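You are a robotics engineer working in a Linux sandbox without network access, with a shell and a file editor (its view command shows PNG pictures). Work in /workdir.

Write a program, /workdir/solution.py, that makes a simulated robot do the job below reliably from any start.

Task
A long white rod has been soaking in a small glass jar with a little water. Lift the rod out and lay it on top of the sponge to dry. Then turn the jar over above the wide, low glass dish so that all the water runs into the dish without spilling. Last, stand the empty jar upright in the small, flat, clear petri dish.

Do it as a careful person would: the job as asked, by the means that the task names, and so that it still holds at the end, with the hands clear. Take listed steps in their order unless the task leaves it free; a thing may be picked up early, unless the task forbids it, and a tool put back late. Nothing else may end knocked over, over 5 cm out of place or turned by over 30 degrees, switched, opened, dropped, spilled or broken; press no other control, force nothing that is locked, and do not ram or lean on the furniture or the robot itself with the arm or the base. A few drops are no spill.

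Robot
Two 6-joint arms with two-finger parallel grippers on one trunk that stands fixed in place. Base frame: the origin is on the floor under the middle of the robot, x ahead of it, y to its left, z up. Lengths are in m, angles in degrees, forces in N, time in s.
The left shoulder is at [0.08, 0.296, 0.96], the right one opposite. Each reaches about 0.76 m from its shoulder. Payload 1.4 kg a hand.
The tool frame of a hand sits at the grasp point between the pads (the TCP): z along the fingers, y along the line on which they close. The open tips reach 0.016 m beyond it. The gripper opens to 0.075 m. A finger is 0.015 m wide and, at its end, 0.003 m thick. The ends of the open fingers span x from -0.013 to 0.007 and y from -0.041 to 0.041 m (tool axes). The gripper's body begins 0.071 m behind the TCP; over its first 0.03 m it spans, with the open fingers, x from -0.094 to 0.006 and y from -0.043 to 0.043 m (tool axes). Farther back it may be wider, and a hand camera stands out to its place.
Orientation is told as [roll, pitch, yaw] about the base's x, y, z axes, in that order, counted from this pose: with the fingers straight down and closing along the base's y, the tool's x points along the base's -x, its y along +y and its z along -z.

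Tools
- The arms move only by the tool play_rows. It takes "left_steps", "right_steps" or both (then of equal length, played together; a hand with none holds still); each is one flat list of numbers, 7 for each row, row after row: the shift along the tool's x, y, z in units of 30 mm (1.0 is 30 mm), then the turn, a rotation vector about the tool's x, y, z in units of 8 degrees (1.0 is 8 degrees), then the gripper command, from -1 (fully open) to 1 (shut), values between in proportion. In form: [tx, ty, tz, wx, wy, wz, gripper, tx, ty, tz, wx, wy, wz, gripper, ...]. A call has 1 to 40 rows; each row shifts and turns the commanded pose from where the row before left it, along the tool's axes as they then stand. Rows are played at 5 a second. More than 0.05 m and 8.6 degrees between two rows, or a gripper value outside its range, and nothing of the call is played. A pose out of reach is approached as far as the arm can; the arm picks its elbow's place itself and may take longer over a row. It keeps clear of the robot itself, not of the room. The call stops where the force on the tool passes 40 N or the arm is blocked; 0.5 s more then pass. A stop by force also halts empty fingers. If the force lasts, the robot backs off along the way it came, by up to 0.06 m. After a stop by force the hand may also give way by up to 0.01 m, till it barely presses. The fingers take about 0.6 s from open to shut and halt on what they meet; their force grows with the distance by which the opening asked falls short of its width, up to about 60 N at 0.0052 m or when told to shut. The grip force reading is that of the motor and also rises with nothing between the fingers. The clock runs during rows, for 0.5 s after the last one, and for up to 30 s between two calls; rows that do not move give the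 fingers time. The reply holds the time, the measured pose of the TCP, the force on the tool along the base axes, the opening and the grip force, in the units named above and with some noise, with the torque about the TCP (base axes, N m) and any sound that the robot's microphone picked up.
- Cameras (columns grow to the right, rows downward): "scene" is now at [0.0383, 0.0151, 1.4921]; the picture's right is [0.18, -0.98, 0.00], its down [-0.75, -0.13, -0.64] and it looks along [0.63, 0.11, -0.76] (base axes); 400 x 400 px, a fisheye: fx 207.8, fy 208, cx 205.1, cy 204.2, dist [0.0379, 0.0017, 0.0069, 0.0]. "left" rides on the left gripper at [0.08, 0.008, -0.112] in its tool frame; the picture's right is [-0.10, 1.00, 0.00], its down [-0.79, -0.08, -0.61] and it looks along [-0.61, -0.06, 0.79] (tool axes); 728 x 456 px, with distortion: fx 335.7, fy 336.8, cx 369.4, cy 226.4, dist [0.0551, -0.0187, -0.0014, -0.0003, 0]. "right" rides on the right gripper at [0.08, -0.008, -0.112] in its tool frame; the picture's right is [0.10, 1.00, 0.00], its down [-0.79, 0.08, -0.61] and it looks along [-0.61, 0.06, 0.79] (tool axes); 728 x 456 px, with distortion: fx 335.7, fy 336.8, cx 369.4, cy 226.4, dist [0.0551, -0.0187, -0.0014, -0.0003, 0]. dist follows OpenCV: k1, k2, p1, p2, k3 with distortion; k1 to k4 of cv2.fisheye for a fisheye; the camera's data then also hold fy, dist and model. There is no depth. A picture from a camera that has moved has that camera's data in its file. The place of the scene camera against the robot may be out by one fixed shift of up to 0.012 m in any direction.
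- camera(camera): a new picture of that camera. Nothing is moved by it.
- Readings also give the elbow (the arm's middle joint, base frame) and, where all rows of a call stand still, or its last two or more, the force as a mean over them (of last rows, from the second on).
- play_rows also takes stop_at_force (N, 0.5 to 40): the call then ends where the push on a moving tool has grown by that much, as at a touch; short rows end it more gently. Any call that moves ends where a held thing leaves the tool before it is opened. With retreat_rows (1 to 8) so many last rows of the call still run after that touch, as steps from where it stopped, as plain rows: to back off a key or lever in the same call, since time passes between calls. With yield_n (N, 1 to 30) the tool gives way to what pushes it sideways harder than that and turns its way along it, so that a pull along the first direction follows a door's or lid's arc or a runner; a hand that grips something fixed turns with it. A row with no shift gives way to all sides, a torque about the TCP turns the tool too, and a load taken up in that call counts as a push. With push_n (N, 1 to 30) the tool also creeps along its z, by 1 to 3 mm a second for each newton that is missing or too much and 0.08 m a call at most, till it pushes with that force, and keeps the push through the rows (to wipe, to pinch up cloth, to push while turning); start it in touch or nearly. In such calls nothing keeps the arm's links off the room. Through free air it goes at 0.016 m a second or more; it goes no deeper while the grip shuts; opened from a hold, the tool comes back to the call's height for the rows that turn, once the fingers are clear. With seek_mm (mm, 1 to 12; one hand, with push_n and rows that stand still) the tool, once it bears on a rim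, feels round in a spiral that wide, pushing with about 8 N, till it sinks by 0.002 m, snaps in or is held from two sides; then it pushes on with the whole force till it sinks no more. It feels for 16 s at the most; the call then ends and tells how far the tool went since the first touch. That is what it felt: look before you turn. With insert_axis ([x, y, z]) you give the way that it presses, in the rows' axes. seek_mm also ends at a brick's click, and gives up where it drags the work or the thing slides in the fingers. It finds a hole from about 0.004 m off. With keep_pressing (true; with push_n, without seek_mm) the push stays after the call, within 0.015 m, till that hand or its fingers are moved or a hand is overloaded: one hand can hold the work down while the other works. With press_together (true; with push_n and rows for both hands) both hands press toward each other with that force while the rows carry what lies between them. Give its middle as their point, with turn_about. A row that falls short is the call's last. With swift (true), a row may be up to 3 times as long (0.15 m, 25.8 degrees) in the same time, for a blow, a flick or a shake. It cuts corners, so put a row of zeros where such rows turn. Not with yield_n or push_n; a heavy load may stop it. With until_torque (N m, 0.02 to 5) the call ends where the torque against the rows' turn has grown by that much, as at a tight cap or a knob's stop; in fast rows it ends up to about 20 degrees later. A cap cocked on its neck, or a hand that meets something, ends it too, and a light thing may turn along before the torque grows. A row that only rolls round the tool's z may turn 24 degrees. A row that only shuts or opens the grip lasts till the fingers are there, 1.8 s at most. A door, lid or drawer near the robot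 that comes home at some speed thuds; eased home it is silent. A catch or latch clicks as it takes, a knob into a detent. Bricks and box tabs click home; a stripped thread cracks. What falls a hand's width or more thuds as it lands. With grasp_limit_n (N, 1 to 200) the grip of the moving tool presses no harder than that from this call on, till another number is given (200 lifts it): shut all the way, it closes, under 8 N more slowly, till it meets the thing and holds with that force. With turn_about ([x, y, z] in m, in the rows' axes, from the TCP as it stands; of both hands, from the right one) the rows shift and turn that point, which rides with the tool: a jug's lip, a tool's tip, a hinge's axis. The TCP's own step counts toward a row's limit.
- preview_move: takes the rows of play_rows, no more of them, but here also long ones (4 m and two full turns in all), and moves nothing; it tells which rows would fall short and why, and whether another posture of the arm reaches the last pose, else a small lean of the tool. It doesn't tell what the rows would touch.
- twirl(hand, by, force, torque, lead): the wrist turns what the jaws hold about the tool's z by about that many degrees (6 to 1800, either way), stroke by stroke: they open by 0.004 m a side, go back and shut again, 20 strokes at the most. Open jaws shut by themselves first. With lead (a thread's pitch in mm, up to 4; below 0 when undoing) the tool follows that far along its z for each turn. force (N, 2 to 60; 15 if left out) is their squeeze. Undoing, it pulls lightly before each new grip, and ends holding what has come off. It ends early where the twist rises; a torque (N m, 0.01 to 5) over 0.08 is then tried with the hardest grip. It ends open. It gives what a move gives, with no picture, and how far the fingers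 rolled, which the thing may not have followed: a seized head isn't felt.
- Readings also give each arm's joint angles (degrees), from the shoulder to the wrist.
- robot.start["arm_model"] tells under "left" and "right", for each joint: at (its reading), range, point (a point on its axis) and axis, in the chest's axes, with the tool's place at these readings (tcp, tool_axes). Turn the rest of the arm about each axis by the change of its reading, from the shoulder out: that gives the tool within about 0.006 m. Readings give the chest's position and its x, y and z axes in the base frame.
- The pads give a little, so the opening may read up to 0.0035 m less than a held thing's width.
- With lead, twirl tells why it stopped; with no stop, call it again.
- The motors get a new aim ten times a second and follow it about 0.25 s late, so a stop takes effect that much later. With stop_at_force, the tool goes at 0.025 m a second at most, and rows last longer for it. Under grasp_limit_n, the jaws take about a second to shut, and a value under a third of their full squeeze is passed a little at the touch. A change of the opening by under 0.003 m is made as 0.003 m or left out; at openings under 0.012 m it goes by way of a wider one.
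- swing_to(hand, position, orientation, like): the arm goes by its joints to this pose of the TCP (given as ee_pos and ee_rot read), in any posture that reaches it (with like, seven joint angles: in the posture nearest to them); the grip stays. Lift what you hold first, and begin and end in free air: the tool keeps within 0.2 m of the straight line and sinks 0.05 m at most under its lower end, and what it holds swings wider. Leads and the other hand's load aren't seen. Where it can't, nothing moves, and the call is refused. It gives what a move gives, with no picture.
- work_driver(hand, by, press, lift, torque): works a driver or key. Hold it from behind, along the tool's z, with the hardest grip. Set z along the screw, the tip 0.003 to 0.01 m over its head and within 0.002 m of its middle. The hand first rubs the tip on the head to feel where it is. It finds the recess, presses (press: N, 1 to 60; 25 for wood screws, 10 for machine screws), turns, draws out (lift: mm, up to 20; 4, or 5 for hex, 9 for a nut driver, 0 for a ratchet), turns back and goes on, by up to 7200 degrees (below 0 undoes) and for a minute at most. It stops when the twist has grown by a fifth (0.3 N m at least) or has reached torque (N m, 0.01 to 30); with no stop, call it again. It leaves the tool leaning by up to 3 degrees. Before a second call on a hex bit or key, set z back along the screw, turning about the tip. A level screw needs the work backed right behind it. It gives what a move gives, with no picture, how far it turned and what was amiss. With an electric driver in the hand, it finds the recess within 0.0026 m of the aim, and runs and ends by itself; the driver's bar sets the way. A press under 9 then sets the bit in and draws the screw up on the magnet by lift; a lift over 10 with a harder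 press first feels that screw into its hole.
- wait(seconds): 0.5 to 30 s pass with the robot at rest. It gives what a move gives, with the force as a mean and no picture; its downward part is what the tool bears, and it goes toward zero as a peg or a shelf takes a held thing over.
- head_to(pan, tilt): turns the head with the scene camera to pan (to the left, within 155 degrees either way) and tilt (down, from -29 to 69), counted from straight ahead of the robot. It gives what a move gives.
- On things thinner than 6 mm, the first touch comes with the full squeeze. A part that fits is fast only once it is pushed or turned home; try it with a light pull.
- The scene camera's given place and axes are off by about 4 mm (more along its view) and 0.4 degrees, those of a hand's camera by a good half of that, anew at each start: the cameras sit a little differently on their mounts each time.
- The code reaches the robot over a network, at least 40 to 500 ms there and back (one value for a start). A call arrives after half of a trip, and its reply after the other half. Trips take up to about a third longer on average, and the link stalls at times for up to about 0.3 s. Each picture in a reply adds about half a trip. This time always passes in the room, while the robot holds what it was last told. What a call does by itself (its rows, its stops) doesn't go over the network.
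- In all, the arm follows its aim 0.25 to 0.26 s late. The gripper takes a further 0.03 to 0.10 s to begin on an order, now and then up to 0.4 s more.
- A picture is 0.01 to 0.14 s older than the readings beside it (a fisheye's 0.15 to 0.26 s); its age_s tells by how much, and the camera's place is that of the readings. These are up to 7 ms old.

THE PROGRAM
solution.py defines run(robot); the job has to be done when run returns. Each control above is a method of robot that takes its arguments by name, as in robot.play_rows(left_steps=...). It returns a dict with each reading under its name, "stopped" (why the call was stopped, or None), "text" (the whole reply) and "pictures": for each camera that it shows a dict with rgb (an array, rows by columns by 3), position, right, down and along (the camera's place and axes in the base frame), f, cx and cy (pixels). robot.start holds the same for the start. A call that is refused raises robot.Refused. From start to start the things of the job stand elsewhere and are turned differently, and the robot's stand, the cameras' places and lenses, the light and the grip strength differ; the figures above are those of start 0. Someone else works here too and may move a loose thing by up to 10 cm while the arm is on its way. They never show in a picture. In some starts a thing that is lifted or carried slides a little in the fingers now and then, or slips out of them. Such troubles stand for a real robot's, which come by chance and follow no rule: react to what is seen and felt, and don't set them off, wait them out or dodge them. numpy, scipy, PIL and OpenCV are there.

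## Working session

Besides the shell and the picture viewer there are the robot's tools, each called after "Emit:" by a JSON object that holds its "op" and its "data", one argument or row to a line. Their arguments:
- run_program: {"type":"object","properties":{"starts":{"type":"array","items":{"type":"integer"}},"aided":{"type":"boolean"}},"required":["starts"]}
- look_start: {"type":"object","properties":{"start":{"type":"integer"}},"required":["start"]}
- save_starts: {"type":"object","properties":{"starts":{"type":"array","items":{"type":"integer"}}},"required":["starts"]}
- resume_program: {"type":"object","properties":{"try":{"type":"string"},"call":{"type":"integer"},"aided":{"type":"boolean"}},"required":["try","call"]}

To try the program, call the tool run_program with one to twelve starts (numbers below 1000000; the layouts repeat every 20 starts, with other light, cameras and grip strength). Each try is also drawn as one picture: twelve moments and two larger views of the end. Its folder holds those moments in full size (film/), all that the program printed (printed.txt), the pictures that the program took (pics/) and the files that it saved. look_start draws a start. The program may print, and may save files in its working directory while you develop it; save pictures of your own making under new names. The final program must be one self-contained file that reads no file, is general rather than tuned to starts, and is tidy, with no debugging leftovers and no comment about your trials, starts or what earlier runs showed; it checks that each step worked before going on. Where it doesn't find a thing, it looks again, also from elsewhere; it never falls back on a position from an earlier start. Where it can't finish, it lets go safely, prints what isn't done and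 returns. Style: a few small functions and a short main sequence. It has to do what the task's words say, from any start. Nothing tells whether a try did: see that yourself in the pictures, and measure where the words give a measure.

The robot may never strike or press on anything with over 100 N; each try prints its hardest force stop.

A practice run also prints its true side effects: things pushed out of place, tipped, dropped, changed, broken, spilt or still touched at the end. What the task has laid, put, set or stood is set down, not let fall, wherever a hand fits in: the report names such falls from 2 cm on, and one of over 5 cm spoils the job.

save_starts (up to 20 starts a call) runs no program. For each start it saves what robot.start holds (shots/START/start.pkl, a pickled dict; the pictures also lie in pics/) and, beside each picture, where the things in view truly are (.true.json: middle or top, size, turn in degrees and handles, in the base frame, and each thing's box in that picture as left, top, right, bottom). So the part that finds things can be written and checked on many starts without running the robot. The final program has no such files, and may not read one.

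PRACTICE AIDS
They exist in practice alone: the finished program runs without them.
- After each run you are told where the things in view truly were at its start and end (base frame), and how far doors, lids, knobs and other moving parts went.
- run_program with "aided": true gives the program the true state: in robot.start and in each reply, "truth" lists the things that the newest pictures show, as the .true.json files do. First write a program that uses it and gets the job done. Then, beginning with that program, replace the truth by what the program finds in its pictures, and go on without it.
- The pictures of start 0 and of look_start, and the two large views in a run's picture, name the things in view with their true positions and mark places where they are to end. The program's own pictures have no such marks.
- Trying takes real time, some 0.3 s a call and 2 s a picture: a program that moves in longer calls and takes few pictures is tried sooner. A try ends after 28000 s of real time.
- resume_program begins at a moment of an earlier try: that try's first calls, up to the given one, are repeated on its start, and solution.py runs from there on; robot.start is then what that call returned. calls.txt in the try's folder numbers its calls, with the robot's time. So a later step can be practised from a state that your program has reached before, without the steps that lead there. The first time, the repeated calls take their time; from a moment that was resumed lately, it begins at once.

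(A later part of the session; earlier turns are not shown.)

Emit:
{"op": "run_program", "data": {
  "starts": [1000,1001,1002,1003,1004,1005,1006,1007,1008,1009]
}}

```text
start 1000: the program ran to its end; ended at 282 s after 108 calls; force stops 0; side effects: none; picture: runs/060_start1000/film.png
truly, at the start (base frame, m): white stirring rod middle [0.616, -0.064, 0.98], turned -45.0 degrees; sponge middle [0.492, -0.116, 0.896]; rod jar middle [0.601, -0.049, 0.935], turned -45.0 degrees; crystallising dish middle [0.506, 0.144, 0.922], turned 50.0 degrees; petri dish middle [0.618, -0.192, 0.887], turned 109.0 degrees; lab wipes box middle [0.51, 0.433, 1.051], turned -56.0 degrees; masking tape roll middle [0.736, -0.29, 0.904], turned -45.0 degrees
truly, at the end (base frame, m): white stirring rod middle [0.49, -0.111, 0.916], turned -168.0 degrees; sponge middle [0.492, -0.116, 0.896]; rod jar middle [0.62, -0.192, 0.939], turned -51.0 degrees; crystallising dish middle [0.506, 0.144, 0.922], turned 50.0 degrees; petri dish middle [0.618, -0.192, 0.887], turned 109.0 degrees; lab wipes box middle [0.51, 0.433, 1.051], turned -56.0 degrees

start 1001: the program ran to its end; ended at 900 s after 335 calls; force stops 0; side effects: rod jar tipped; spilled 42 ml or g; rod jar was dropped, not set down; something was spilt; picture: runs/060_start1001/film.png
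truly, at the start (base frame, m): white stirring rod middle [0.651, -0.029, 0.98], turned -45.0 degrees; sponge middle [0.513, 0.01, 0.896]; rod jar middle [0.636, -0.014, 0.935], turned -45.0 degrees; crystallising dish middle [0.59, 0.185, 0.922], turned -127.0 degrees; petri dish middle [0.652, -0.175, 0.887], turned -57.0 degrees; lab wipes box middle [0.545, 0.468, 1.051], turned -56.0 degrees; masking tape roll middle [0.771, -0.255, 0.904], turned -45.0 degrees
truly, at the end (base frame, m): white stirring rod middle [0.564, 0.018, 0.915], turned -169.0 degrees; sponge middle [0.52, 0.01, 0.896]; rod jar middle [0.706, -0.012, 0.913], turned -108.0 degrees; crystallising dish middle [0.59, 0.185, 0.922], turned -127.0 degrees; petri dish middle [0.652, -0.175, 0.887], turned -57.0 degrees; lab wipes box middle [0.545, 0.468, 1.051], turned -56.0 degrees
truly, parts that move: yellow spray bottle trigger turns from 0 (shut) to 20 (open) degrees: -0 at the start, -0 to -0 on the way, -0 at the end
Not done: empty the jar into the wide dish; stand the jar in the petri dish; see that the rod still lies on the sponge (the jar wasn't found).

start 1002: the program ran to its end; ended at 353 s after 143 calls; force stops 0; side effects: none; picture: runs/060_start1002/film.png
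truly, at the start (base frame, m): white stirring rod middle [0.651, -0.029, 0.98], turned -45.0 degrees; sponge middle [0.583, -0.146, 0.896]; rod jar middle [0.636, -0.014, 0.935], turned -45.0 degrees; crystallising dish middle [0.583, 0.156, 0.922], turned -42.0 degrees; petri dish middle [0.728, -0.108, 0.887], turned 132.0 degrees; lab wipes box middle [0.545, 0.468, 1.051], turned -56.0 degrees; masking tape roll middle [0.771, -0.255, 0.904], turned -45.0 degrees
truly, at the end (base frame, m): white stirring rod middle [0.588, -0.153, 0.916], turned 29.0 degrees; sponge middle [0.583, -0.147, 0.896]; rod jar middle [0.732, -0.108, 0.939], turned -56.0 degrees; crystallising dish middle [0.583, 0.156, 0.922], turned -42.0 degrees; petri dish middle [0.73, -0.108, 0.887], turned 132.0 degrees; lab wipes box middle [0.545, 0.468, 1.051], turned -56.0 degrees

start 1003: the program ran to its end; ended at 428 s after 157 calls; force stops 0; side effects: none; picture: runs/060_start1003/film.png
truly, at the start (base frame, m): white stirring rod middle [0.686, 0.007, 0.98], turned -45.0 degrees; sponge middle [0.584, -0.048, 0.896]; rod jar middle [0.672, 0.021, 0.935], turned -45.0 degrees; crystallising dish middle [0.658, 0.223, 0.922], turned 50.0 degrees; petri dish middle [0.627, -0.176, 0.887], turned 38.0 degrees; lab wipes box middle [0.581, 0.504, 1.051], turned -56.0 degrees; masking tape roll middle [0.806, -0.22, 0.904], turned -45.0 degrees
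truly, at the end (base frame, m): white stirring rod middle [0.591, -0.054, 0.916], turned 50.0 degrees; sponge middle [0.584, -0.048, 0.896]; rod jar middle [0.63, -0.177, 0.939], turned -60.0 degrees; crystallising dish middle [0.658, 0.223, 0.922], turned 50.0 degrees; petri dish middle [0.627, -0.176, 0.887], turned 38.0 degrees; lab wipes box middle [0.581, 0.504, 1.051], turned -56.0 degrees

start 1004: the program ran to its end; ended at 830 s after 318 calls; force stops 0; side effects: rod jar tipped; spilled 46 ml or g; something was spilt; picture: runs/060_start1004/film.png
truly, at the start (base frame, m): white stirring rod middle [0.651, -0.029, 0.98], turned -45.0 degrees; sponge middle [0.501, 0.001, 0.896]; rod jar middle [0.636, -0.014, 0.935], turned -45.0 degrees; crystallising dish middle [0.596, 0.185, 0.922], turned 30.0 degrees; petri dish middle [0.553, -0.177, 0.887], turned 48.0 degrees; lab wipes box middle [0.545, 0.468, 1.051], turned -56.0 degrees; masking tape roll middle [0.771, -0.255, 0.904], turned -45.0 degrees
truly, at the end (base frame, m): white stirring rod middle [0.491, -0.005, 0.916], turned 62.0 degrees; sponge middle [0.49, -0.005, 0.896]; rod jar middle [0.543, 0.064, 0.912], turned -126.0 degrees; crystallising dish middle [0.597, 0.189, 0.922], turned 30.0 degrees; petri dish middle [0.553, -0.177, 0.887], turned 48.0 degrees; lab wipes box middle [0.545, 0.468, 1.051], turned -56.0 degrees
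Not done: empty the jar into the wide dish; stand the jar in the petri dish; see that the rod still lies on the sponge (the jar wasn't found).

start 1005: the program ran to its end; ended at 275 s after 103 calls; force stops 0; side effects: none; picture: runs/060_start1005/film.png
truly, at the start (base frame, m): white stirring rod middle [0.651, -0.029, 0.98], turned -45.0 degrees; sponge middle [0.515, -0.084, 0.896]; rod jar middle [0.636, -0.014, 0.935], turned -45.0 degrees; crystallising dish middle [0.602, 0.195, 0.922], turned -37.0 degrees; petri dish middle [0.632, -0.16, 0.887], turned -132.0 degrees; lab wipes box middle [0.545, 0.468, 1.051], turned -56.0 degrees; masking tape roll middle [0.771, -0.255, 0.904], turned -45.0 degrees
truly, at the end (base frame, m): white stirring rod middle [0.513, -0.077, 0.916], turned -168.0 degrees; sponge middle [0.515, -0.084, 0.896]; rod jar middle [0.635, -0.159, 0.939], turned -58.0 degrees; crystallising dish middle [0.603, 0.195, 0.922], turned -37.0 degrees; petri dish middle [0.634, -0.159, 0.887], turned -132.0 degrees; lab wipes box middle [0.545, 0.468, 1.051], turned -56.0 degrees

start 1006: the program ran to its end; ended at 333 s after 116 calls; force stops 0; side effects: none; picture: runs/060_start1006/film.png
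truly, at the start (base frame, m): white stirring rod middle [0.651, -0.099, 0.98], turned -45.0 degrees; sponge middle [0.503, -0.075, 0.896]; rod jar middle [0.636, -0.085, 0.935], turned -45.0 degrees; crystallising dish middle [0.562, 0.109, 0.922], turned -45.0 degrees; petri dish middle [0.549, -0.258, 0.887], turned 30.0 degrees; lab wipes box middle [0.545, 0.398, 1.051], turned -56.0 degrees; masking tape roll middle [0.771, -0.326, 0.904], turned -45.0 degrees; grey spray bottle middle [0.607, 0.573, 1.035], turned -55.0 degrees
truly, at the end (base frame, m): white stirring rod middle [0.505, -0.078, 0.916], turned 50.0 degrees; sponge middle [0.503, -0.075, 0.896]; rod jar middle [0.547, -0.259, 0.939], turned -69.0 degrees; crystallising dish middle [0.562, 0.109, 0.922], turned -45.0 degrees; petri dish middle [0.55, -0.258, 0.887], turned 30.0 degrees; lab wipes box middle [0.545, 0.398, 1.051], turned -56.0 degrees; grey spray bottle middle [0.607, 0.573, 1.035], turned -55.0 degrees
truly, parts that move: grey spray bottle trigger turns from 0 (shut) to 20 (open) degrees: -0 at the start, -0 to -0 on the way, -0 at the end

start 1007: the program ran to its end; ended at 687 s after 271 calls; force stops 0; side effects: rod jar tipped; spilled 50 ml or g; something was spilt; picture: runs/060_start1007/film.png
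truly, at the start (base frame, m): white stirring rod middle [0.651, -0.029, 0.98], turned -45.0 degrees; sponge middle [0.532, -0.124, 0.896]; rod jar middle [0.636, -0.014, 0.935], turned -45.0 degrees; crystallising dish middle [0.562, 0.18, 0.922], turned -45.0 degrees; petri dish middle [0.674, -0.172, 0.887], turned 118.0 degrees; lab wipes box middle [0.545, 0.468, 1.051], turned -56.0 degrees; masking tape roll middle [0.771, -0.255, 0.904], turned -45.0 degrees
truly, at the end (base frame, m): white stirring rod middle [0.531, -0.12, 0.916], turned -168.0 degrees; sponge middle [0.532, -0.124, 0.896]; rod jar middle [0.689, 0.028, 0.912], turned -55.0 degrees; crystallising dish middle [0.562, 0.18, 0.922], turned -45.0 degrees; petri dish middle [0.674, -0.172, 0.887], turned 118.0 degrees; lab wipes box middle [0.545, 0.468, 1.051], turned -56.0 degrees
truly, parts that move: yellow spray bottle trigger turns from 0 (shut) to 20 (open) degrees: -0 at the start, -0 to -0 on the way, -0 at the end
Not done: empty the jar into the wide dish; stand the jar in the petri dish; see that the rod still lies on the sponge (the jar wasn't found).

start 1008: the program ran to its end; ended at 282 s after 104 calls; force stops 0; side effects: none; picture: runs/060_start1008/film.png
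truly, at the start (base frame, m): white stirring rod middle [0.686, -0.064, 0.98], turned -45.0 degrees; sponge middle [0.576, -0.098, 0.896]; rod jar middle [0.672, -0.049, 0.935], turned -45.0 degrees; crystallising dish middle [0.63, 0.125, 0.922], turned 48.0 degrees; petri dish middle [0.634, -0.247, 0.887], turned -110.0 degrees; lab wipes box middle [0.581, 0.433, 1.051], turned -56.0 degrees; masking tape roll middle [0.806, -0.29, 0.904], turned -45.0 degrees
truly, at the end (base frame, m): white stirring rod middle [0.578, -0.096, 0.916], turned -178.0 degrees; sponge middle [0.576, -0.098, 0.896]; rod jar middle [0.632, -0.245, 0.939], turned -63.0 degrees; crystallising dish middle [0.63, 0.125, 0.922], turned 47.0 degrees; petri dish middle [0.634, -0.247, 0.887], turned -110.0 degrees; lab wipes box middle [0.581, 0.433, 1.051], turned -56.0 degrees

start 1009: the program ran to its end; ended at 281 s after 103 calls; force stops 0; side effects: none; picture: runs/060_start1009/film.png
truly, at the start (base frame, m): white stirring rod middle [0.651, -0.029, 0.98], turned -45.0 degrees; sponge middle [0.499, -0.022, 0.896]; rod jar middle [0.636, -0.014, 0.935], turned -45.0 degrees; crystallising dish middle [0.562, 0.18, 0.922], turned -45.0 degrees; petri dish middle [0.552, -0.19, 0.887], turned 123.0 degrees; lab wipes box middle [0.545, 0.468, 1.051], turned -56.0 degrees; masking tape roll middle [0.771, -0.255, 0.904], turned -45.0 degrees
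truly, at the end (base frame, m): white stirring rod middle [0.499, -0.024, 0.916], turned 50.0 degrees; sponge middle [0.499, -0.022, 0.896]; rod jar middle [0.553, -0.19, 0.939], turned -61.0 degrees; crystallising dish middle [0.562, 0.18, 0.922], turned -45.0 degrees; petri dish middle [0.552, -0.19, 0.887], turned 123.0 degrees; lab wipes box middle [0.545, 0.468, 1.051], turned -56.0 degrees
```

```bash
cd /workdir; ls runs | tail -20; ls runs/060_start1001; cat runs/060_start1001/calls.txt | cut -c1-220
```

```text
056_start137
056_start146
057_start123
057_start142
057_start143
057_start157
057_start162
057_start163
058_start123
059_start123
060_start1000
060_start1001
060_start1002
060_start1003
060_start1004
060_start1005
060_start1006
060_start1007
060_start1008
060_start1009
calls.txt
film
film.png
pics
printed.txt
solution.py
1 1.3 s head_to
2 1.6 s camera
3 9.9 s play_rows
4 10.2 s camera
5 12.0 s camera
6 16.6 s play_rows
7 16.9 s camera
8 18.6 s camera
9 24.3 s play_rows
10 24.6 s camera
11 26.4 s camera
12 32.9 s play_rows
13 33.1 s camera
14 35.0 s camera
15 39.8 s play_rows
16 40.1 s camera
17 41.9 s camera
18 46.4 s play_rows
19 46.6 s camera
20 48.4 s camera
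21 53.3 s play_rows
22 53.5 s camera
23 55.2 s camera
24 61.8 s play_rows
25 62.1 s camera
26 65.2 s play_rows
27 66.9 s play_rows
28 67.2 s camera
29 69.6 s play_rows
30 73.2 s play_rows
31 74.9 s play_rows
32 79.3 s play_rows
33 79.6 s camera
34 87.7 s play_rows
35 88.0 s camera
36 92.6 s play_rows
37 95.7 s play_rows
38 97.5 s play_rows
39 99.3 s play_rows
40 99.6 s camera
41 103.6 s play_rows
42 105.4 s play_rows
43 107.1 s play_rows
44 108.9 s play_rows
45 110.7 s play_rows
46 114.1 s play_rows
47 115.8 s play_rows
48 121.2 s play_rows
49 121.5 s camera
50 123.3 s camera
51 128.5 s play_rows
52 128.8 s camera
53 130.6 s camera
54 147.6 s play_rows
55 149.4 s play_rows
56 149.7 s camera
57 153.6 s play_rows
58 155.4 s play_rows
59 155.7 s camera
60 159.0 s play_rows
61 160.8 s play_rows
62 162.6 s play_rows
63 165.9 s play_rows
64 167.7 s play_rows
65 169.5 s play_rows
66 172.2 s play_rows
67 175.6 s play_rows
68 178.9 s play_rows
69 179.9 s swing_to
70 181.7 s play_rows
71 186.1 s play_rows
72 186.3 s camera
73 188.6 s camera
74 194.8 s play_rows
75 195.1 s camera
76 197.4 s camera
77 202.8 s play_rows
78 203.1 s camera
79 204.8 s camera
80 209.8 s play_rows
81 210.1 s camera
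82 211.7 s camera
83 217.4 s play_rows
84 217.7 s camera
85 219.8 s camera
86 226.4 s play_rows
87 226.6 s camera
88 228.8 s camera
89 235.0 s play_rows
90 235.3 s camera
91 237.5 s camera
92 244.2 s play_rows
93 244.6 s camera
94 246.8 s camera
95 251.8 s play_rows
96 252.1 s camera
97 254.5 s camera
98 261.0 s play_rows
99 261.3 s camera
100 263.7 s camera
101 269.1 s play_rows
102 269.4 s camera
103 271.0 s camera
104 275.8 s play_rows
105 276.1 s camera
106 277.8 s camera
107 283.6 s play_rows
108 283.9 s camera
109 285.9 s camera
110 292.1 s play_rows
111 292.4 s camera
112 294.9 s camera
113 301.2 s play_rows
114 301.5 s camera
115 303.5 s camera
116 310.1 s play_rows
117 310.3 s camera
118 312.4 s camera
119 317.1 s play_rows
120 317.3 s camera
121 319.4 s camera
122 325.6 s play_rows
123 325.9 s camera
124 328.3 s camera
125 333.8 s play_rows
126 334.1 s camera
127 335.8 s camera
128 340.8 s play_rows
129 341.0 s camera
130 342.8 s camera
131 348.9 s play_rows
132 349.2 s camera
133 351.5 s camera
134 358.1 s play_rows
135 358.4 s camera
136 360.8 s camera
137 367.0 s play_rows
138 367.3 s camera
139 369.6 s camera
140 376.3 s play_rows
141 376.6 s camera
142 378.8 s camera
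143 383.6 s play_rows
144 383.9 s camera
145 386.2 s camera
146 392.3 s play_rows
147 392.6 s camera
148 394.9 s camera
149 400.5 s play_rows
150 400.8 s camera
151 402.7 s camera
152 407.6 s play_rows
153 407.9 s camera
154 409.7 s camera
155 415.9 s play_rows
156 416.2 s camera
157 418.4 s camera
158 424.7 s play_rows
159 425.0 s camera
160 427.1 s camera
161 433.2 s play_rows
162 433.4 s camera
163 435.5 s camera
164 441.9 s play_rows
165 442.1 s camera
166 444.3 s camera
167 449.1 s play_rows
168 449.3 s camera
169 451.4 s camera
170 457.6 s play_rows
171 457.9 s camera
172 460.1 s camera
173 465.5 s play_rows
174 465.8 s camera
175 467.3 s camera
176 472.2 s play_rows
177 472.4 s camera
178 474.1 s camera
179 480.0 s play_rows
180 480.3 s camera
181 482.3 s camera
182 488.9 s play_rows
183 489.2 s camera
184 491.3 s camera
185 497.3 s play_rows
186 497.6 s camera
187 499.6 s camera
188 506.0 s play_rows
189 506.2 s camera
190 508.3 s camera
191 513.1 s play_rows
192 513.4 s camera
193 515.6 s camera
194 521.6 s play_rows
195 521.9 s camera
196 524.2 s camera
197 529.6 s play_rows
198 529.9 s camera
199 531.4 s camera
200 536.3 s play_rows
201 536.6 s camera
202 538.4 s camera
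203 544.3 s play_rows
204 544.5 s camera
205 546.7 s camera
206 553.2 s play_rows
207 553.5 s camera
208 555.6 s camera
209 561.7 s play_rows
210 562.0 s camera
211 564.1 s camera
212 570.6 s play_rows
213 570.9 s camera
214 572.9 s camera
215 577.6 s play_rows
216 577.9 s camera
217 579.9 s camera
218 586.1 s play_rows
219 586.3 s camera
220 588.5 s camera
221 593.9 s play_rows
222 594.2 s camera
223 595.8 s camera
224 600.6 s play_rows
225 600.9 s camera
226 602.5 s camera
227 608.4 s play_rows
228 608.7 s camera
229 610.7 s camera
230 617.2 s play_rows
231 617.5 s camera
232 619.7 s camera
233 625.8 s play_rows
234 626.1 s camera
235 628.1 s camera
236 634.7 s play_rows
237 635.0 s camera
238 637.0 s camera
239 641.7 s play_rows
240 642.0 s camera
241 644.0 s camera
242 650.1 s play_rows
243 650.4 s camera
244 652.6 s camera
245 657.9 s play_rows
246 658.2 s camera
247 659.8 s camera
248 664.6 s play_rows
249 664.8 s camera
250 666.5 s camera
251 672.2 s play_rows
252 672.5 s camera
253 674.7 s camera
254 681.1 s play_rows
255 681.4 s camera
256 683.5 s camera
257 689.3 s play_rows
258 689.6 s camera
259 691.7 s camera
260 698.1 s play_rows
261 698.4 s camera
262 700.4 s camera
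263 705.0 s play_rows
264 705.3 s camera
265 707.2 s camera
266 713.4 s play_rows
267 713.7 s camera
268 715.8 s camera
269 721.2 s play_rows
270 721.5 s camera
271 723.1 s camera
272 728.1 s play_rows
273 728.3 s camera
274 730.0 s camera
275 736.0 s play_rows
276 736.2 s camera
277 738.4 s camera
278 745.0 s play_rows
279 745.2 s camera
280 747.4 s camera
281 753.7 s play_rows
282 754.0 s camera
283 756.1 s camera
284 762.8 s play_rows
285 763.1 s camera
286 765.2 s camera
287 770.0 s play_rows
288 770.2 s camera
289 772.4 s camera
290 778.5 s play_rows
291 778.8 s camera
292 781.0 s camera
293 786.5 s play_rows
294 786.8 s camera
295 788.4 s camera
296 793.3 s play_rows
297 793.6 s camera
298 795.3 s camera
299 801.3 s play_rows
300 801.5 s camera
301 803.8 s camera
302 810.3 s play_rows
303 810.6 s camera
304 812.8 s camera
305 818.9 s play_rows
306 819.1 s camera
307 821.2 s camera
308 827.8 s play_rows
309 828.0 s camera
310 830.2 s camera
311 834.9 s play_rows
312 835.2 s camera
313 837.2 s camera
314 843.3 s play_rows
315 843.6 s camera
316 845.6 s camera
317 850.9 s play_rows
318 851.2 s camera
319 852.9 s camera
320 857.6 s play_rows
321 857.9 s camera
322 859.6 s camera
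323 865.5 s play_rows
324 865.7 s camera
325 867.8 s camera
326 874.4 s play_rows
327 874.7 s camera
328 877.1 s camera
329 883.3 s play_rows
330 883.6 s camera
331 885.7 s camera
332 892.2 s play_rows
333 892.5 s camera
334 894.5 s camera
335 899.5 s play_rows
```

```bash
cd /workdir/dev; cat p5_job.py
```

```text
# ---------------------------------------------------------------- looking

# to the left of the place looked at, back from it and above it
VIEWPOINTS = [(0, 0.2, 0.23), (-0.12, 0.27, 0.25), (0.14, 0.27, 0.25), (0, 0.32, 0.28)]
# the places to look at for a thing whose own place isn't known
TOUR = [(0.55, -0.17), (0.55, 0.12), (0.7, -0.1), (0.43, -0.2), (0.43, 0.1), (0.65, -0.32)]


def scan(arm):
    """Follow the larger things with the head's camera; those that it shows in their places."""
    picture = arm.robot.camera(camera="scene")["pictures"]["scene"]
    view = View("scene", picture, partial(nudged, (np.array(picture["position"]), np.eye(3))))
    centres, radii = arm.balls(arm.q[None], arm.gap, NOTHING)
    view.hide(centres[0], radii)
    names = [name for name in ("sponge", "dish", "jar") if name != arm.holding]
    return [name for name in names if arm.world.locate(view, name, roam=True, shown=0.5)]


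def survey(arm, name):
    """A picture of the hand's camera for a look at one thing; the others in it show the arm's error."""
    view = arm.view()
    for other in ("sponge", "dish", "petri dish", "jar"):
        if other != name and other in arm.world.known and arm.world.is_in_view(view, other):
            arm.world.locate(view, other)
    return view


def lookout(arm, xy, aside, back, height):
    """A pose from which the hand's camera sees a place below the fingers."""
    xy = xy + aside * level(arm.toward(xy) + np.pi / 2)[:2]
    azimuth = arm.toward(xy)
    poses = [(at(xy, height) - (back + more) * level(azimuth), facing(azimuth, (54 - 90 * more) * DEG))
             for more in sorted(np.arange(-0.1, 0.3, 0.02), key=abs)]
    return next((pose for pose in poses if arm.reaches(pose)), None)


def look(arm, name, viewpoint):
    """Whether a picture from that viewpoint bears out a thing's believed place; if not, it may give a new one."""
    pose = lookout(arm, arm.world[name][:2], *viewpoint)
    if not pose:
        return False
    if not arm.holding:
        arm.open()
    arm.travel(pose)
    scan(arm)
    return arm.world.locate(survey(arm, name), name, roam=True)


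def tour(world, name):
    """Where else a thing may be."""
    if name == "rod on table":
        return [world["sponge"][:2], world["jar"][:2], *TOUR]
    return [] if name in ROD_PLACES else TOUR


def spot(arm, name):
    """Look for a thing until two pictures agree on its place: from all viewpoints, then along its tour."""
    world, places = arm.world, tour(arm.world, name)
    if (name in world.known or not places) and any(look(arm, name, viewpoint) for viewpoint in VIEWPOINTS):
        return True
    for place in places:
        world.known.discard(name)
        world[name] = *place, *world[name][2:]
        look(arm, name, VIEWPOINTS[0])
        if name in world.known and any(look(arm, name, viewpoint) for viewpoint in VIEWPOINTS[1:]):
            return True
    world.known.discard(name)
    return False


def find(arm, *names):
    for name in names:
        need(spot(arm, name), "the %s wasn't found" % name)


def look_again(arm, name):
    """Look for a thing from elsewhere and come back, unless it has moved."""
    before, here = arm.world[name], arm.pose(arm.goal)
    find(arm, name)
    need(arm.world.is_near(name, before), "the %s has moved" % name)
    arm.travel(here, speed=0.1)


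def confirm(arm, name, shown=0.7):
    """Make sure that a thing is where it was believed to be, if that place is in view."""
    view = survey(arm, name)
    if arm.world.is_in_view(view, name) and not arm.world.locate(view, name, shown=shown):
        look_again(arm, name)


def find_rod(arm):
    """Which of its three places the rod is in; where it was last known to be is tried first."""
    for name in sorted(ROD_PLACES, key=lambda name: name not in arm.world.known):
        if spot(arm, name):
            return name
    raise Trouble("the rod wasn't found")


def gauge_jar(arm):
    """See how the jar sits in the fingers; its own frame stands in for the room.
    It may have crept up a little, but that only shows in a low hold."""
    view, hold = arm.view(), raised(arm.hold, -np.interp(arm.hold[0][2], [0.06, 0.08], [0.006, 0]))
    view.carrier = partial(nudged, placed(at(np.zeros(2)), np.eye(3), hold))
    outline, mean = partial(held_jar_outline, hold[0][2]), np.zeros(7)
    cov = np.diag([0.005, 0.002, 0.002, 0.7 * DEG, 4 * DEG, 0.1 * DEG, 0.45 * (JAR_H - hold[0][2])]) ** 2
    guess, score = search(view, outline, mean, cov, count=20000, shown=1.0)
    if score > 0.35:
        fit = refine(view, outline, guess, mean, cov)[0]
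        arm.hold = raised(nudged(hold, fit[:6]), abs(fit[6]))


# ---------------------------------------------------------------- the rod

def best(options):
    """Of tuples that begin with a merit, the one with the highest, or None."""
    return max(options, key=lambda option: option[0], default=None)


def rod_frame(along, spin):
    """Axes with x along the rod and, if there is no spin about it, z on its upper side."""
    return Rotation.from_euler("ZYX", [bearing(along), -np.arcsin(along[2]), spin]).as_matrix()


def rod_grasps(arm, name):
    """Merit, pose and hold of the ways to pinch the rod: near its top in the jar, else from above."""
    middle, along = rod_axis(name, arm.world[name])
    if name == "rod in jar":
        ends, offsets, shy, spins = [-1], [0.028 - ROD_HALF], 0.0, range(-180, 180, 6)
    else:
        ends, offsets, shy, spins = [-1, 1], [-0.07, -0.035, 0, 0.035, 0.07], 0.011, range(-30, 31, 10)
    for end, offset, slant, spin in itertools.product(ends, offsets, range(-45, 46, 15), spins):
        axes = turn([0, slant * DEG, 0]) @ np.diag([1.0, -1.0, -1.0])
        hold = np.array([offset, 0, 0]) - shy * axes[:, 2], axes
        pose = placed(middle, rod_frame(end * along, spin * DEG), hold)
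        if arm.reaches(pose, backed(pose, 0.06)):
            room = arm.room([pose, backed(pose, 0.03)], arm.world.posts(name), 0.026)
            if room > -0.006:
                yield 100 * min(room, 0.01) - abs(arm.readings([pose])[0, 4]) - abs(slant) * DEG, pose, hold


def take_rod(arm):
    name = next(name for name in ROD_PLACES if name in arm.world.known)
    for approach in (arm.travel, arm.reach):
        plan = best(rod_grasps(arm, name))
        need(plan, "the rod can't be reached", Impasse)
        approach(backed(plan[1], 0.06))
        arm.settle(0.003)
        confirm(arm, name)
    _, pose, hold = best(rod_grasps(arm, name)) or plan
    arm.open(0.026)
    arm.reach(pose)
    arm.grasp("rod", hold, 2 * ROD_R)
    way = way_out_of_jar(arm) if name == "rod in jar" else [raised(pose, 0.05)]
    arm.way_back = name, arm.world[name], way[::-1] + [raised(pose, 0.004)]
    arm.move(*way, speed=0.08)


def way_out_of_jar(arm):
    """Poses that lead the rod's lower end straight to the middle of the jar's mouth and above it."""
    (pos, axes), goal = arm.pose(arm.q), at(arm.world["jar"], JAR_H + 0.04)
    tip = ([ROD_HALF, 0, 0] - arm.hold[0]) @ arm.hold[1]
    ends = [facing(bearing(axes[:, 2]), pitch * DEG) for pitch in range(-45, 46, 5)]
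    end = min((end for end in ends if arm.reaches((goal - end @ tip, end))), key=lambda end: end[2] @ tip, default=axes)
    return [(p - a @ tip, a) for p, a in line((pos + axes @ tip, axes), (goal, end))]


def put_rod_back(arm):
    """Return the rod by the way it came; the jar may have moved since."""
    name, place, way = arm.way_back
    if name == "rod in jar":
        find(arm, "jar")
    way = [(pos + at(arm.world[name]) - at(place), axes) for pos, axes in way]
    arm.travel(way[0])
    arm.move(*way, speed=0.05)
    release_rod(arm, way[-1])
    arm.world.known.add(name)


def over(pose, point):
    """The pose turned alike whose fingers point at a point from above the jar's height."""
    return point + 0.01 * pose[1][:, 0] + 0.11 * pose[1][:, 2] / pose[1][2, 2], pose[1]


def rod_layings(arm, point):
    """Merit and axes of the ways to lay the rod there; it should leave the hand room at the jar later."""
    world = arm.world
    later = [placed(at(world[name]), turn(arm.toward(world[name]) * UP), jar_hold(32 * DEG, 0.065))
             for name in ("jar", "petri dish")]
    later += [backed(pose, 0.04) for pose in later]
    table, *posts = world.posts("sponge")
    for azimuth in np.arange(0, 360, 10) * DEG:
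        rod = rod_posts(point, level(azimuth))
        free = clearance(at(np.array(rod), point[2] - TABLE), ROD_R, posts + [(*world["petri dish"], PETRI_R, JAR_H)])
        merit = 60 * min(arm.room(later, rod, OPEN), 0.025) + 0.3 * abs(np.cos(azimuth - world["sponge"][2]))
        for spin in np.arange(-45, 46, 5) * DEG:
            frame = rod_frame(level(azimuth), spin)
            pose = placed(point, frame, arm.hold)
            if pose[1][2, 2] < -0.55 and arm.reaches(pose, over(pose, point)):
                room = min(free, arm.room([pose], posts, 0.03), arm.room([pose], [table], 0.03) + 0.02)
                if room > 0.005:
                    yield merit + 100 * min(room, 0.025) - abs(spin) - 0.5 * abs(arm.readings([pose])[0, 4]), frame


def lay_rod(arm):
    world = arm.world
    scan(arm)

    def top():
        return at(world["sponge"], SPONGE_H + ROD_R)
    plan = best(rod_layings(arm, top()))
    need(plan, "the sponge can't be reached", Impasse)
    frame = plan[1]
    arm.travel(over(placed(top(), frame, arm.hold), top()))
    confirm(arm, "sponge", shown=0.5)
    arm.move(raised(placed(top(), frame, arm.hold), 0.1), speed=0.08)
    arm.reach(raised(placed(top(), frame, arm.hold), 0.025), speed=0.08)
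    confirm(arm, "sponge", shown=0.3)
    release_rod(arm, raised(placed(top(), frame, arm.hold), 0.005))
    world.put("rod on sponge", [0, 0, 0, 0, bearing(frame[:, 0])], doubt=0.6)


def release_rod(arm, pose):
    """Let go just above the rod's bed: a rod that is pressed down shoves the sponge aside."""
    arm.reach(pose, speed=0.03)
    arm.open(0.014)
    arm.open(0.03)
    arm.move(backed(pose, 0.04), raised(backed(pose, 0.04), 0.05), speed=0.08)


# ---------------------------------------------------------------- the jar

HOLD_HEIGHTS = (0.045, 0.055, 0.065, 0.07, 0.075, 0.085, 0.09, 0.096)
# the hand's roll, pitch and swing in degrees, and its room over the dish in mm
POUR = np.array([(0, 30, 0, 40), (25, 25, 0, 40), (50, 20, 0, 45), (72, 15, 0, 30), (87, 15, 0, 30), (101, 15, 0, 33),
                 (111, 13, 0, 45), (111, -2, 0, 45), (118, -15, 20, 40), (129, -27, 32, 40)]) * [DEG, DEG, DEG, 0.001]


def jar_hold(pitch, height):
    return height * UP, facing(0, pitch)


def jar_stance(arm, point, hold, slack=0.0):
    """Merit (nearly the room) and axes of the best way in and out for a hand on a jar that stands there.
    The arm may fall short of it by slack."""
    options, point = [(-1.0, None)], point - slack * level(arm.toward(point))
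    for swing in np.arange(-30, 31, 5) * DEG:
        frame = turn((arm.toward(point) + swing) * UP)
        way = [backed(placed(point, frame, hold), back) for back in (0, 0.03, 0.06)]
        if arm.reaches(*way, raised(way[0], 0.02), margin=DEG):
            options.append((min(arm.room(way, arm.world.posts("jar"), OPEN), 0.016) - 0.008 * abs(swing), frame))
    return best(options)


def jar_foot(world):
    return at(world["jar"], world["jar"][2])


def petri_floor(world):
    return at(world["petri dish"], PETRI_FLOOR)


def jar_grasps(arm, foot, only_to_shift=False):
    """Merit, hold and axes of the ways to take the jar from there for its next step.
    A low hold leaves it way to slide; a flat hand reaches farthest, but has little room."""
    world = arm.world
    pours = world.jar_is_full and not only_to_shift
    pitches = [*np.arange(19, 41, 1.5)] + ([] if pours else [46, 52, 60]) + ([10, 13, 16] if only_to_shift else [])
    for pitch, height in itertools.product(np.radians(pitches), HOLD_HEIGHTS):
        hold = jar_hold(pitch, height)
        here, frame = jar_stance(arm, foot, hold)
        if here > (-0.005 if only_to_shift else 0.002 if pours else -0.002):
            there = jar_stance(arm, petri_floor(world), hold, slack=-0.002)[0]
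            if only_to_shift or (pour_path(arm, hold) if pours else there > -0.002):
                yield here + 0.6 * max(there, 0) - 0.4 * height - 0.01 * abs(pitch - 34 * DEG), hold, frame


def is_handy(arm, foot):
    """Whether either arm could take the jar from there for its next step."""
    return any(jar_grasps(arm, foot)) or any(jar_grasps(arm.other, foot))


def take_jar(arm):
    world = arm.world
    find(arm, "jar")
    plan = best(jar_grasps(arm, jar_foot(world), only_to_shift=not is_handy(arm, jar_foot(world))))
    need(plan, "the jar can't be taken to its next place", Impasse)
    _, hold, frame = plan
    for approach, back in ((arm.travel, 0.09), (arm.reach, 0.05)):
        approach(backed(placed(jar_foot(world), frame, hold), back))
        arm.settle(0.003)
        confirm(arm, "jar")
    pose = placed(jar_foot(world), frame, hold)
    arm.reach(backed(pose, 0.045))
    arm.reach(pose, speed=0.04)
    arm.grasp("jar", hold, 2 * JAR_R)
    lift_jar(arm)
    if has_slid(arm):
        set_down(arm, pose)
        release_jar(arm, world["jar"][2])
        raise Trouble("the jar has slid in the fingers")


def lift_jar(arm):
    pose = arm.pose(arm.goal)
    arm.bear(FULL_JAR if arm.world.jar_is_full else EMPTY_JAR)
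    arm.move(*line(pose, raised(pose, SPONGE_H + 0.025)), speed=0.05)


def has_slid(arm):
    """The fingers close a little further when the jar slides far between their pads."""
    return arm.gap < min(arm.first_gap, 2 * JAR_R - PADS_GIVE) - 0.00015


def check_grip(arm):
    need(not has_slid(arm), "the jar has slid in the fingers", Impasse)


def pour_pose(arm, hold, roll, pitch, swing, room, short):
    """The pose for a stage of the pour with the jar's lip that far short of the dish's middle.
    It allows for a jar that has slid unnoticed from a low hold."""
    azimuth, slid = arm.toward(arm.world["dish"]), raised(hold, max(0.07 - hold[0][2], 0))
    lip = at(arm.world["dish"], 0.2) - short * level(azimuth) - 0.015 * level(azimuth + np.pi / 2)
    axes = facing(azimuth + swing, pitch, -roll)
    frame = axes @ hold[1].T
    downhill = unit(frame[:, 2] * frame[2, 2] - UP)
    pose = placed(lip - JAR_H * frame[:, 2] - JAR_R * np.sin(roll) * downhill, frame, slid)
    cargo = np.vstack([cargo_balls("jar", hold), cargo_balls("jar", slid)])
    for _ in range(4):
        pose = raised(pose, room - arm.room([pose], arm.world.posts("jar"), 2 * JAR_R, cargo))
    return pose


def pour_path(arm, hold):
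    """The poses of the pour, as near the dish's middle as the arm gets; none if that isn't near enough,
    or if the fingers would be in the water's way."""
    def nearest(stage, least, most):
        poses = (pour_pose(arm, hold, *stage, short) for short in np.arange(least, most + 0.001, 0.01))
        return next((pose for pose in poses if arm.reaches(pose, margin=DEG)), None)
    if hold[0][2] > JAR_H - 0.03:
        return None
    for short in np.arange(0, 0.061, 0.01):
        path = [nearest(stage, short, short) for stage in POUR[3:8]]
        if all(path):
            path = [nearest(stage, short, 0.2) for stage in POUR[:3]] + path
            return all(path) and path + [pose for pose in (nearest(stage, short, 0.06) for stage in POUR[8:]) if pose]
    return None


def pour(arm):
    world, dish, path = arm.world, arm.world["dish"], pour_path(arm, arm.hold)

    def check():
        check_grip(arm)
        need(world.is_near("dish", dish), "the dish has moved")
    need(path, "the dish can't be reached", Impasse)
    check()
    arm.travel(backed(raised(path[0], 0.03), 0.05), speed=0.1)
    if "dish" not in scan(arm) and world.is_near("dish", dish):
        look_again(arm, "dish")
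    check()
    try:
        arm.move(*path[:3], spin=20 * DEG)
        arm.settle(0.006)
        scan(arm)
        check()
        arm.move(*path[3:7], spin=10.5 * DEG, load=EMPTY_JAR)
        arm.move(*path[7:], spin=20 * DEG)
        arm.robot.wait(seconds=2)
        world.jar_is_full = (arm.pose(arm.q)[1] @ arm.hold[1].T)[2, 2] > np.cos(100 * DEG)
    finally:
        stage = np.argmin([np.linalg.norm(q - arm.goal) for q in arm.readings(path)])
        arm.move(*path[stage::-1])


def hover(arm, point, frame):
    """Bring the jar above a point, high enough for one that has slid down to its rim."""
    arm.travel(raised(placed(point, frame, arm.hold), JAR_H - arm.hold[0][2] + 0.03), speed=0.1)
    arm.settle(0.002)
    gauge_jar(arm)


def lower(arm, pose, low):
    """Lower the jar in steps to that height above a pose, unless it lands: the soft arm then stays behind.
    Returns the height that it got to."""
    start = arm.pose(arm.goal)[0][2] - pose[0][2]
    for height in np.linspace(start, low, max(int((start - low) / 0.008), 0) + 2)[1:]:
        arm.move(raised(pose, height), speed=0.03)
        if arm.height_over(pose) > height + 0.008:
            return arm.height_over(pose)
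    return low


def set_down(arm, pose):
    """Lower the jar, give off its weight and press lightly: the soft arm then sinks, unless the jar stands.
    Returns how far above the pose it stands."""
    height, weight = lower(arm, pose, 0.0), arm.load
    for _ in range(6):
        arm.move(raised(pose, height), speed=0.015)
        before = arm.height_over(pose)
        arm.bear(-1.0)
        height = arm.height_over(pose)
        if before - height < 0.01:
            arm.bear(0.0)
            return height
        arm.bear(weight)
    raise Trouble("the jar didn't come to stand")


def release_jar(arm, floor):
    pos, axes = arm.pose(arm.q)
    arm.open()
    arm.world["jar"] = *(pos - axes @ arm.hold[1].T @ arm.hold[0])[:2], floor
    arm.world.put("jar", arm.world["jar"], doubt=0.2)
    arm.move(*line((pos, axes), backed((pos, axes), 0.08)), speed=0.06)


def petri_frame(arm):
    """The axes with which the held jar is to stand in the petri dish."""
    room, frame = jar_stance(arm, petri_floor(arm.world), arm.hold, slack=0.006)
    need(room > -0.006, "the petri dish can't be reached", Impasse)
    return frame


def stand_jar(arm):
    """A jar that lands early has slid or is on the petri dish's rim; it is taken afresh.
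    The allowance grows a little each time, since the arm may also misread its height."""
    world = arm.world

    def target():
        return petri_floor(world) + 0.002 * frame[:, 0]  # the loaded hand droops toward the robot
    petri_frame(arm)  # out of reach, it isn't worth a look
    find(arm, "petri dish")
    frame = petri_frame(arm)
    hover(arm, target(), frame)
    lower(arm, placed(target(), frame, arm.hold), 0.025)
    world.locate(survey(arm, "petri dish"), "petri dish", shown=0.4)
    if set_down(arm, placed(target(), frame, arm.hold)) > 0.006 + 0.001 * world.early_landings:
        world.early_landings += 1
        lift_jar(arm)
        raise Impasse("the jar didn't get down to the petri dish's floor")
    release_jar(arm, PETRI_FLOOR)


# ---------------------------------------------------------------- the job

def free_spots(world):
    """Points of the table between the jar's last place and the other things, the nearest first."""
    home = world["jar"][:2]
    others = [world[name][:2] for name in ("sponge", "petri dish", "dish") if name in world.known]
    spots = [home] + [home + share * (other - home) for share in (0.2, 0.35, 0.5, 0.65) for other in others]
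    posts = world.posts("jar")[1:]
    return [at(xy) for xy in spots if clearance(at(xy, 0.005)[None], JAR_R, posts) > 0.01] or [at(home)]


def put_jar_by(arm):
    plans = [(*jar_stance(arm, point, arm.hold, slack=0.01), point) for point in free_spots(arm.world)]
    _, frame, point = next((plan for plan in plans if plan[0] > -0.003 and is_handy(arm, plan[2])), best(plans))
    need(frame is not None, "there is no free spot for the jar")
    hover(arm, point, frame)
    set_down(arm, placed(point, frame, arm.hold))
    release_jar(arm, 0.0)


def let_go(arm):
    """Set down whatever is held."""
    if arm.holding:
        {"rod": put_rod_back, "jar": put_jar_by}[arm.holding](arm)


def park(arm):
    arm.open()
    arm.travel((ARM_BASE[arm.side] + [0.22, 0, 0.14], facing(0, 55 * DEG)))


def rod_is_drying(arm):
    return not arm.holding and find_rod(arm) == "rod on sponge"


def dry_rod(arm):
    if not arm.holding:
        take_rod(arm)
    lay_rod(arm)


def jar_is_empty(arm):
    return not arm.world.jar_is_full


def empty_jar(arm):
    if not arm.holding:
        take_jar(arm)
    pour(arm)
    need(jar_is_empty(arm), "the jar wasn't turned far enough", Impasse)
    check_grip(arm)
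    if jar_stance(arm, petri_floor(arm.world), arm.hold, slack=0.002)[0] < 0.002:
        let_go(arm)  # the petri dish takes another hold


def jar_is_in_petri_dish(arm):
    if arm.holding:
        return False
    find(arm, "petri dish", "jar")
    return np.linalg.norm(arm.world["jar"][:2] - arm.world["petri dish"]) < PETRI_R - JAR_R + 0.003


def put_jar_in_petri_dish(arm):
    if not arm.holding:
        take_jar(arm)
    stand_jar(arm)


def start_afresh(arms):
    """Put down what is held, to take it anew; with nothing held, leave the work to the other arm."""
    if arms[0].holding:
        let_go(arms[0])
    else:
        park(arms[0])
        arms.reverse()


def achieve(arms, is_done, act):
    """Act until the check passes."""
    complaint = None
    for attempts_left in range(12, -1, -1):
        try:
            if isinstance(complaint, Impasse):
                start_afresh(arms)
            if is_done(arms[0]):
                return
            if attempts_left:
                act(arms[0])
                complaint = "it didn't hold"
        except Trouble as trouble:
            complaint = trouble
    raise Trouble(complaint)


STEPS = [("lay the rod on the sponge", rod_is_drying, dry_rod),
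         ("empty the jar into the wide dish", jar_is_empty, empty_jar),
         ("stand the jar in the petri dish", jar_is_in_petri_dish, put_jar_in_petri_dish),
         ("see that the rod still lies on the sponge", rod_is_drying, dry_rod)]


def run(robot):
    world = World()
    arms = [Arm(robot, world, side) for side in ("right", "left")]
    arms[0].other, arms[1].other = arms[1], arms[0]
    left_to_do = list(STEPS)
    try:
        robot.head_to(pan=0, tilt=45)
        scan(arms[0])
        find(arms[0], "sponge", "petri dish", "dish", "jar")
        while left_to_do:
            achieve(arms, *left_to_do[0][1:])
            left_to_do.pop(0)
    except (Trouble, robot.Refused) as trouble:
        print("Not done: %s (%s)." % ("; ".join(step[0] for step in left_to_do), trouble))
    try:
        let_go(arms[0])
        park(arms[0])
    except (Trouble, robot.Refused) as trouble:
        print("The hand isn't clear: %s." % trouble)
```

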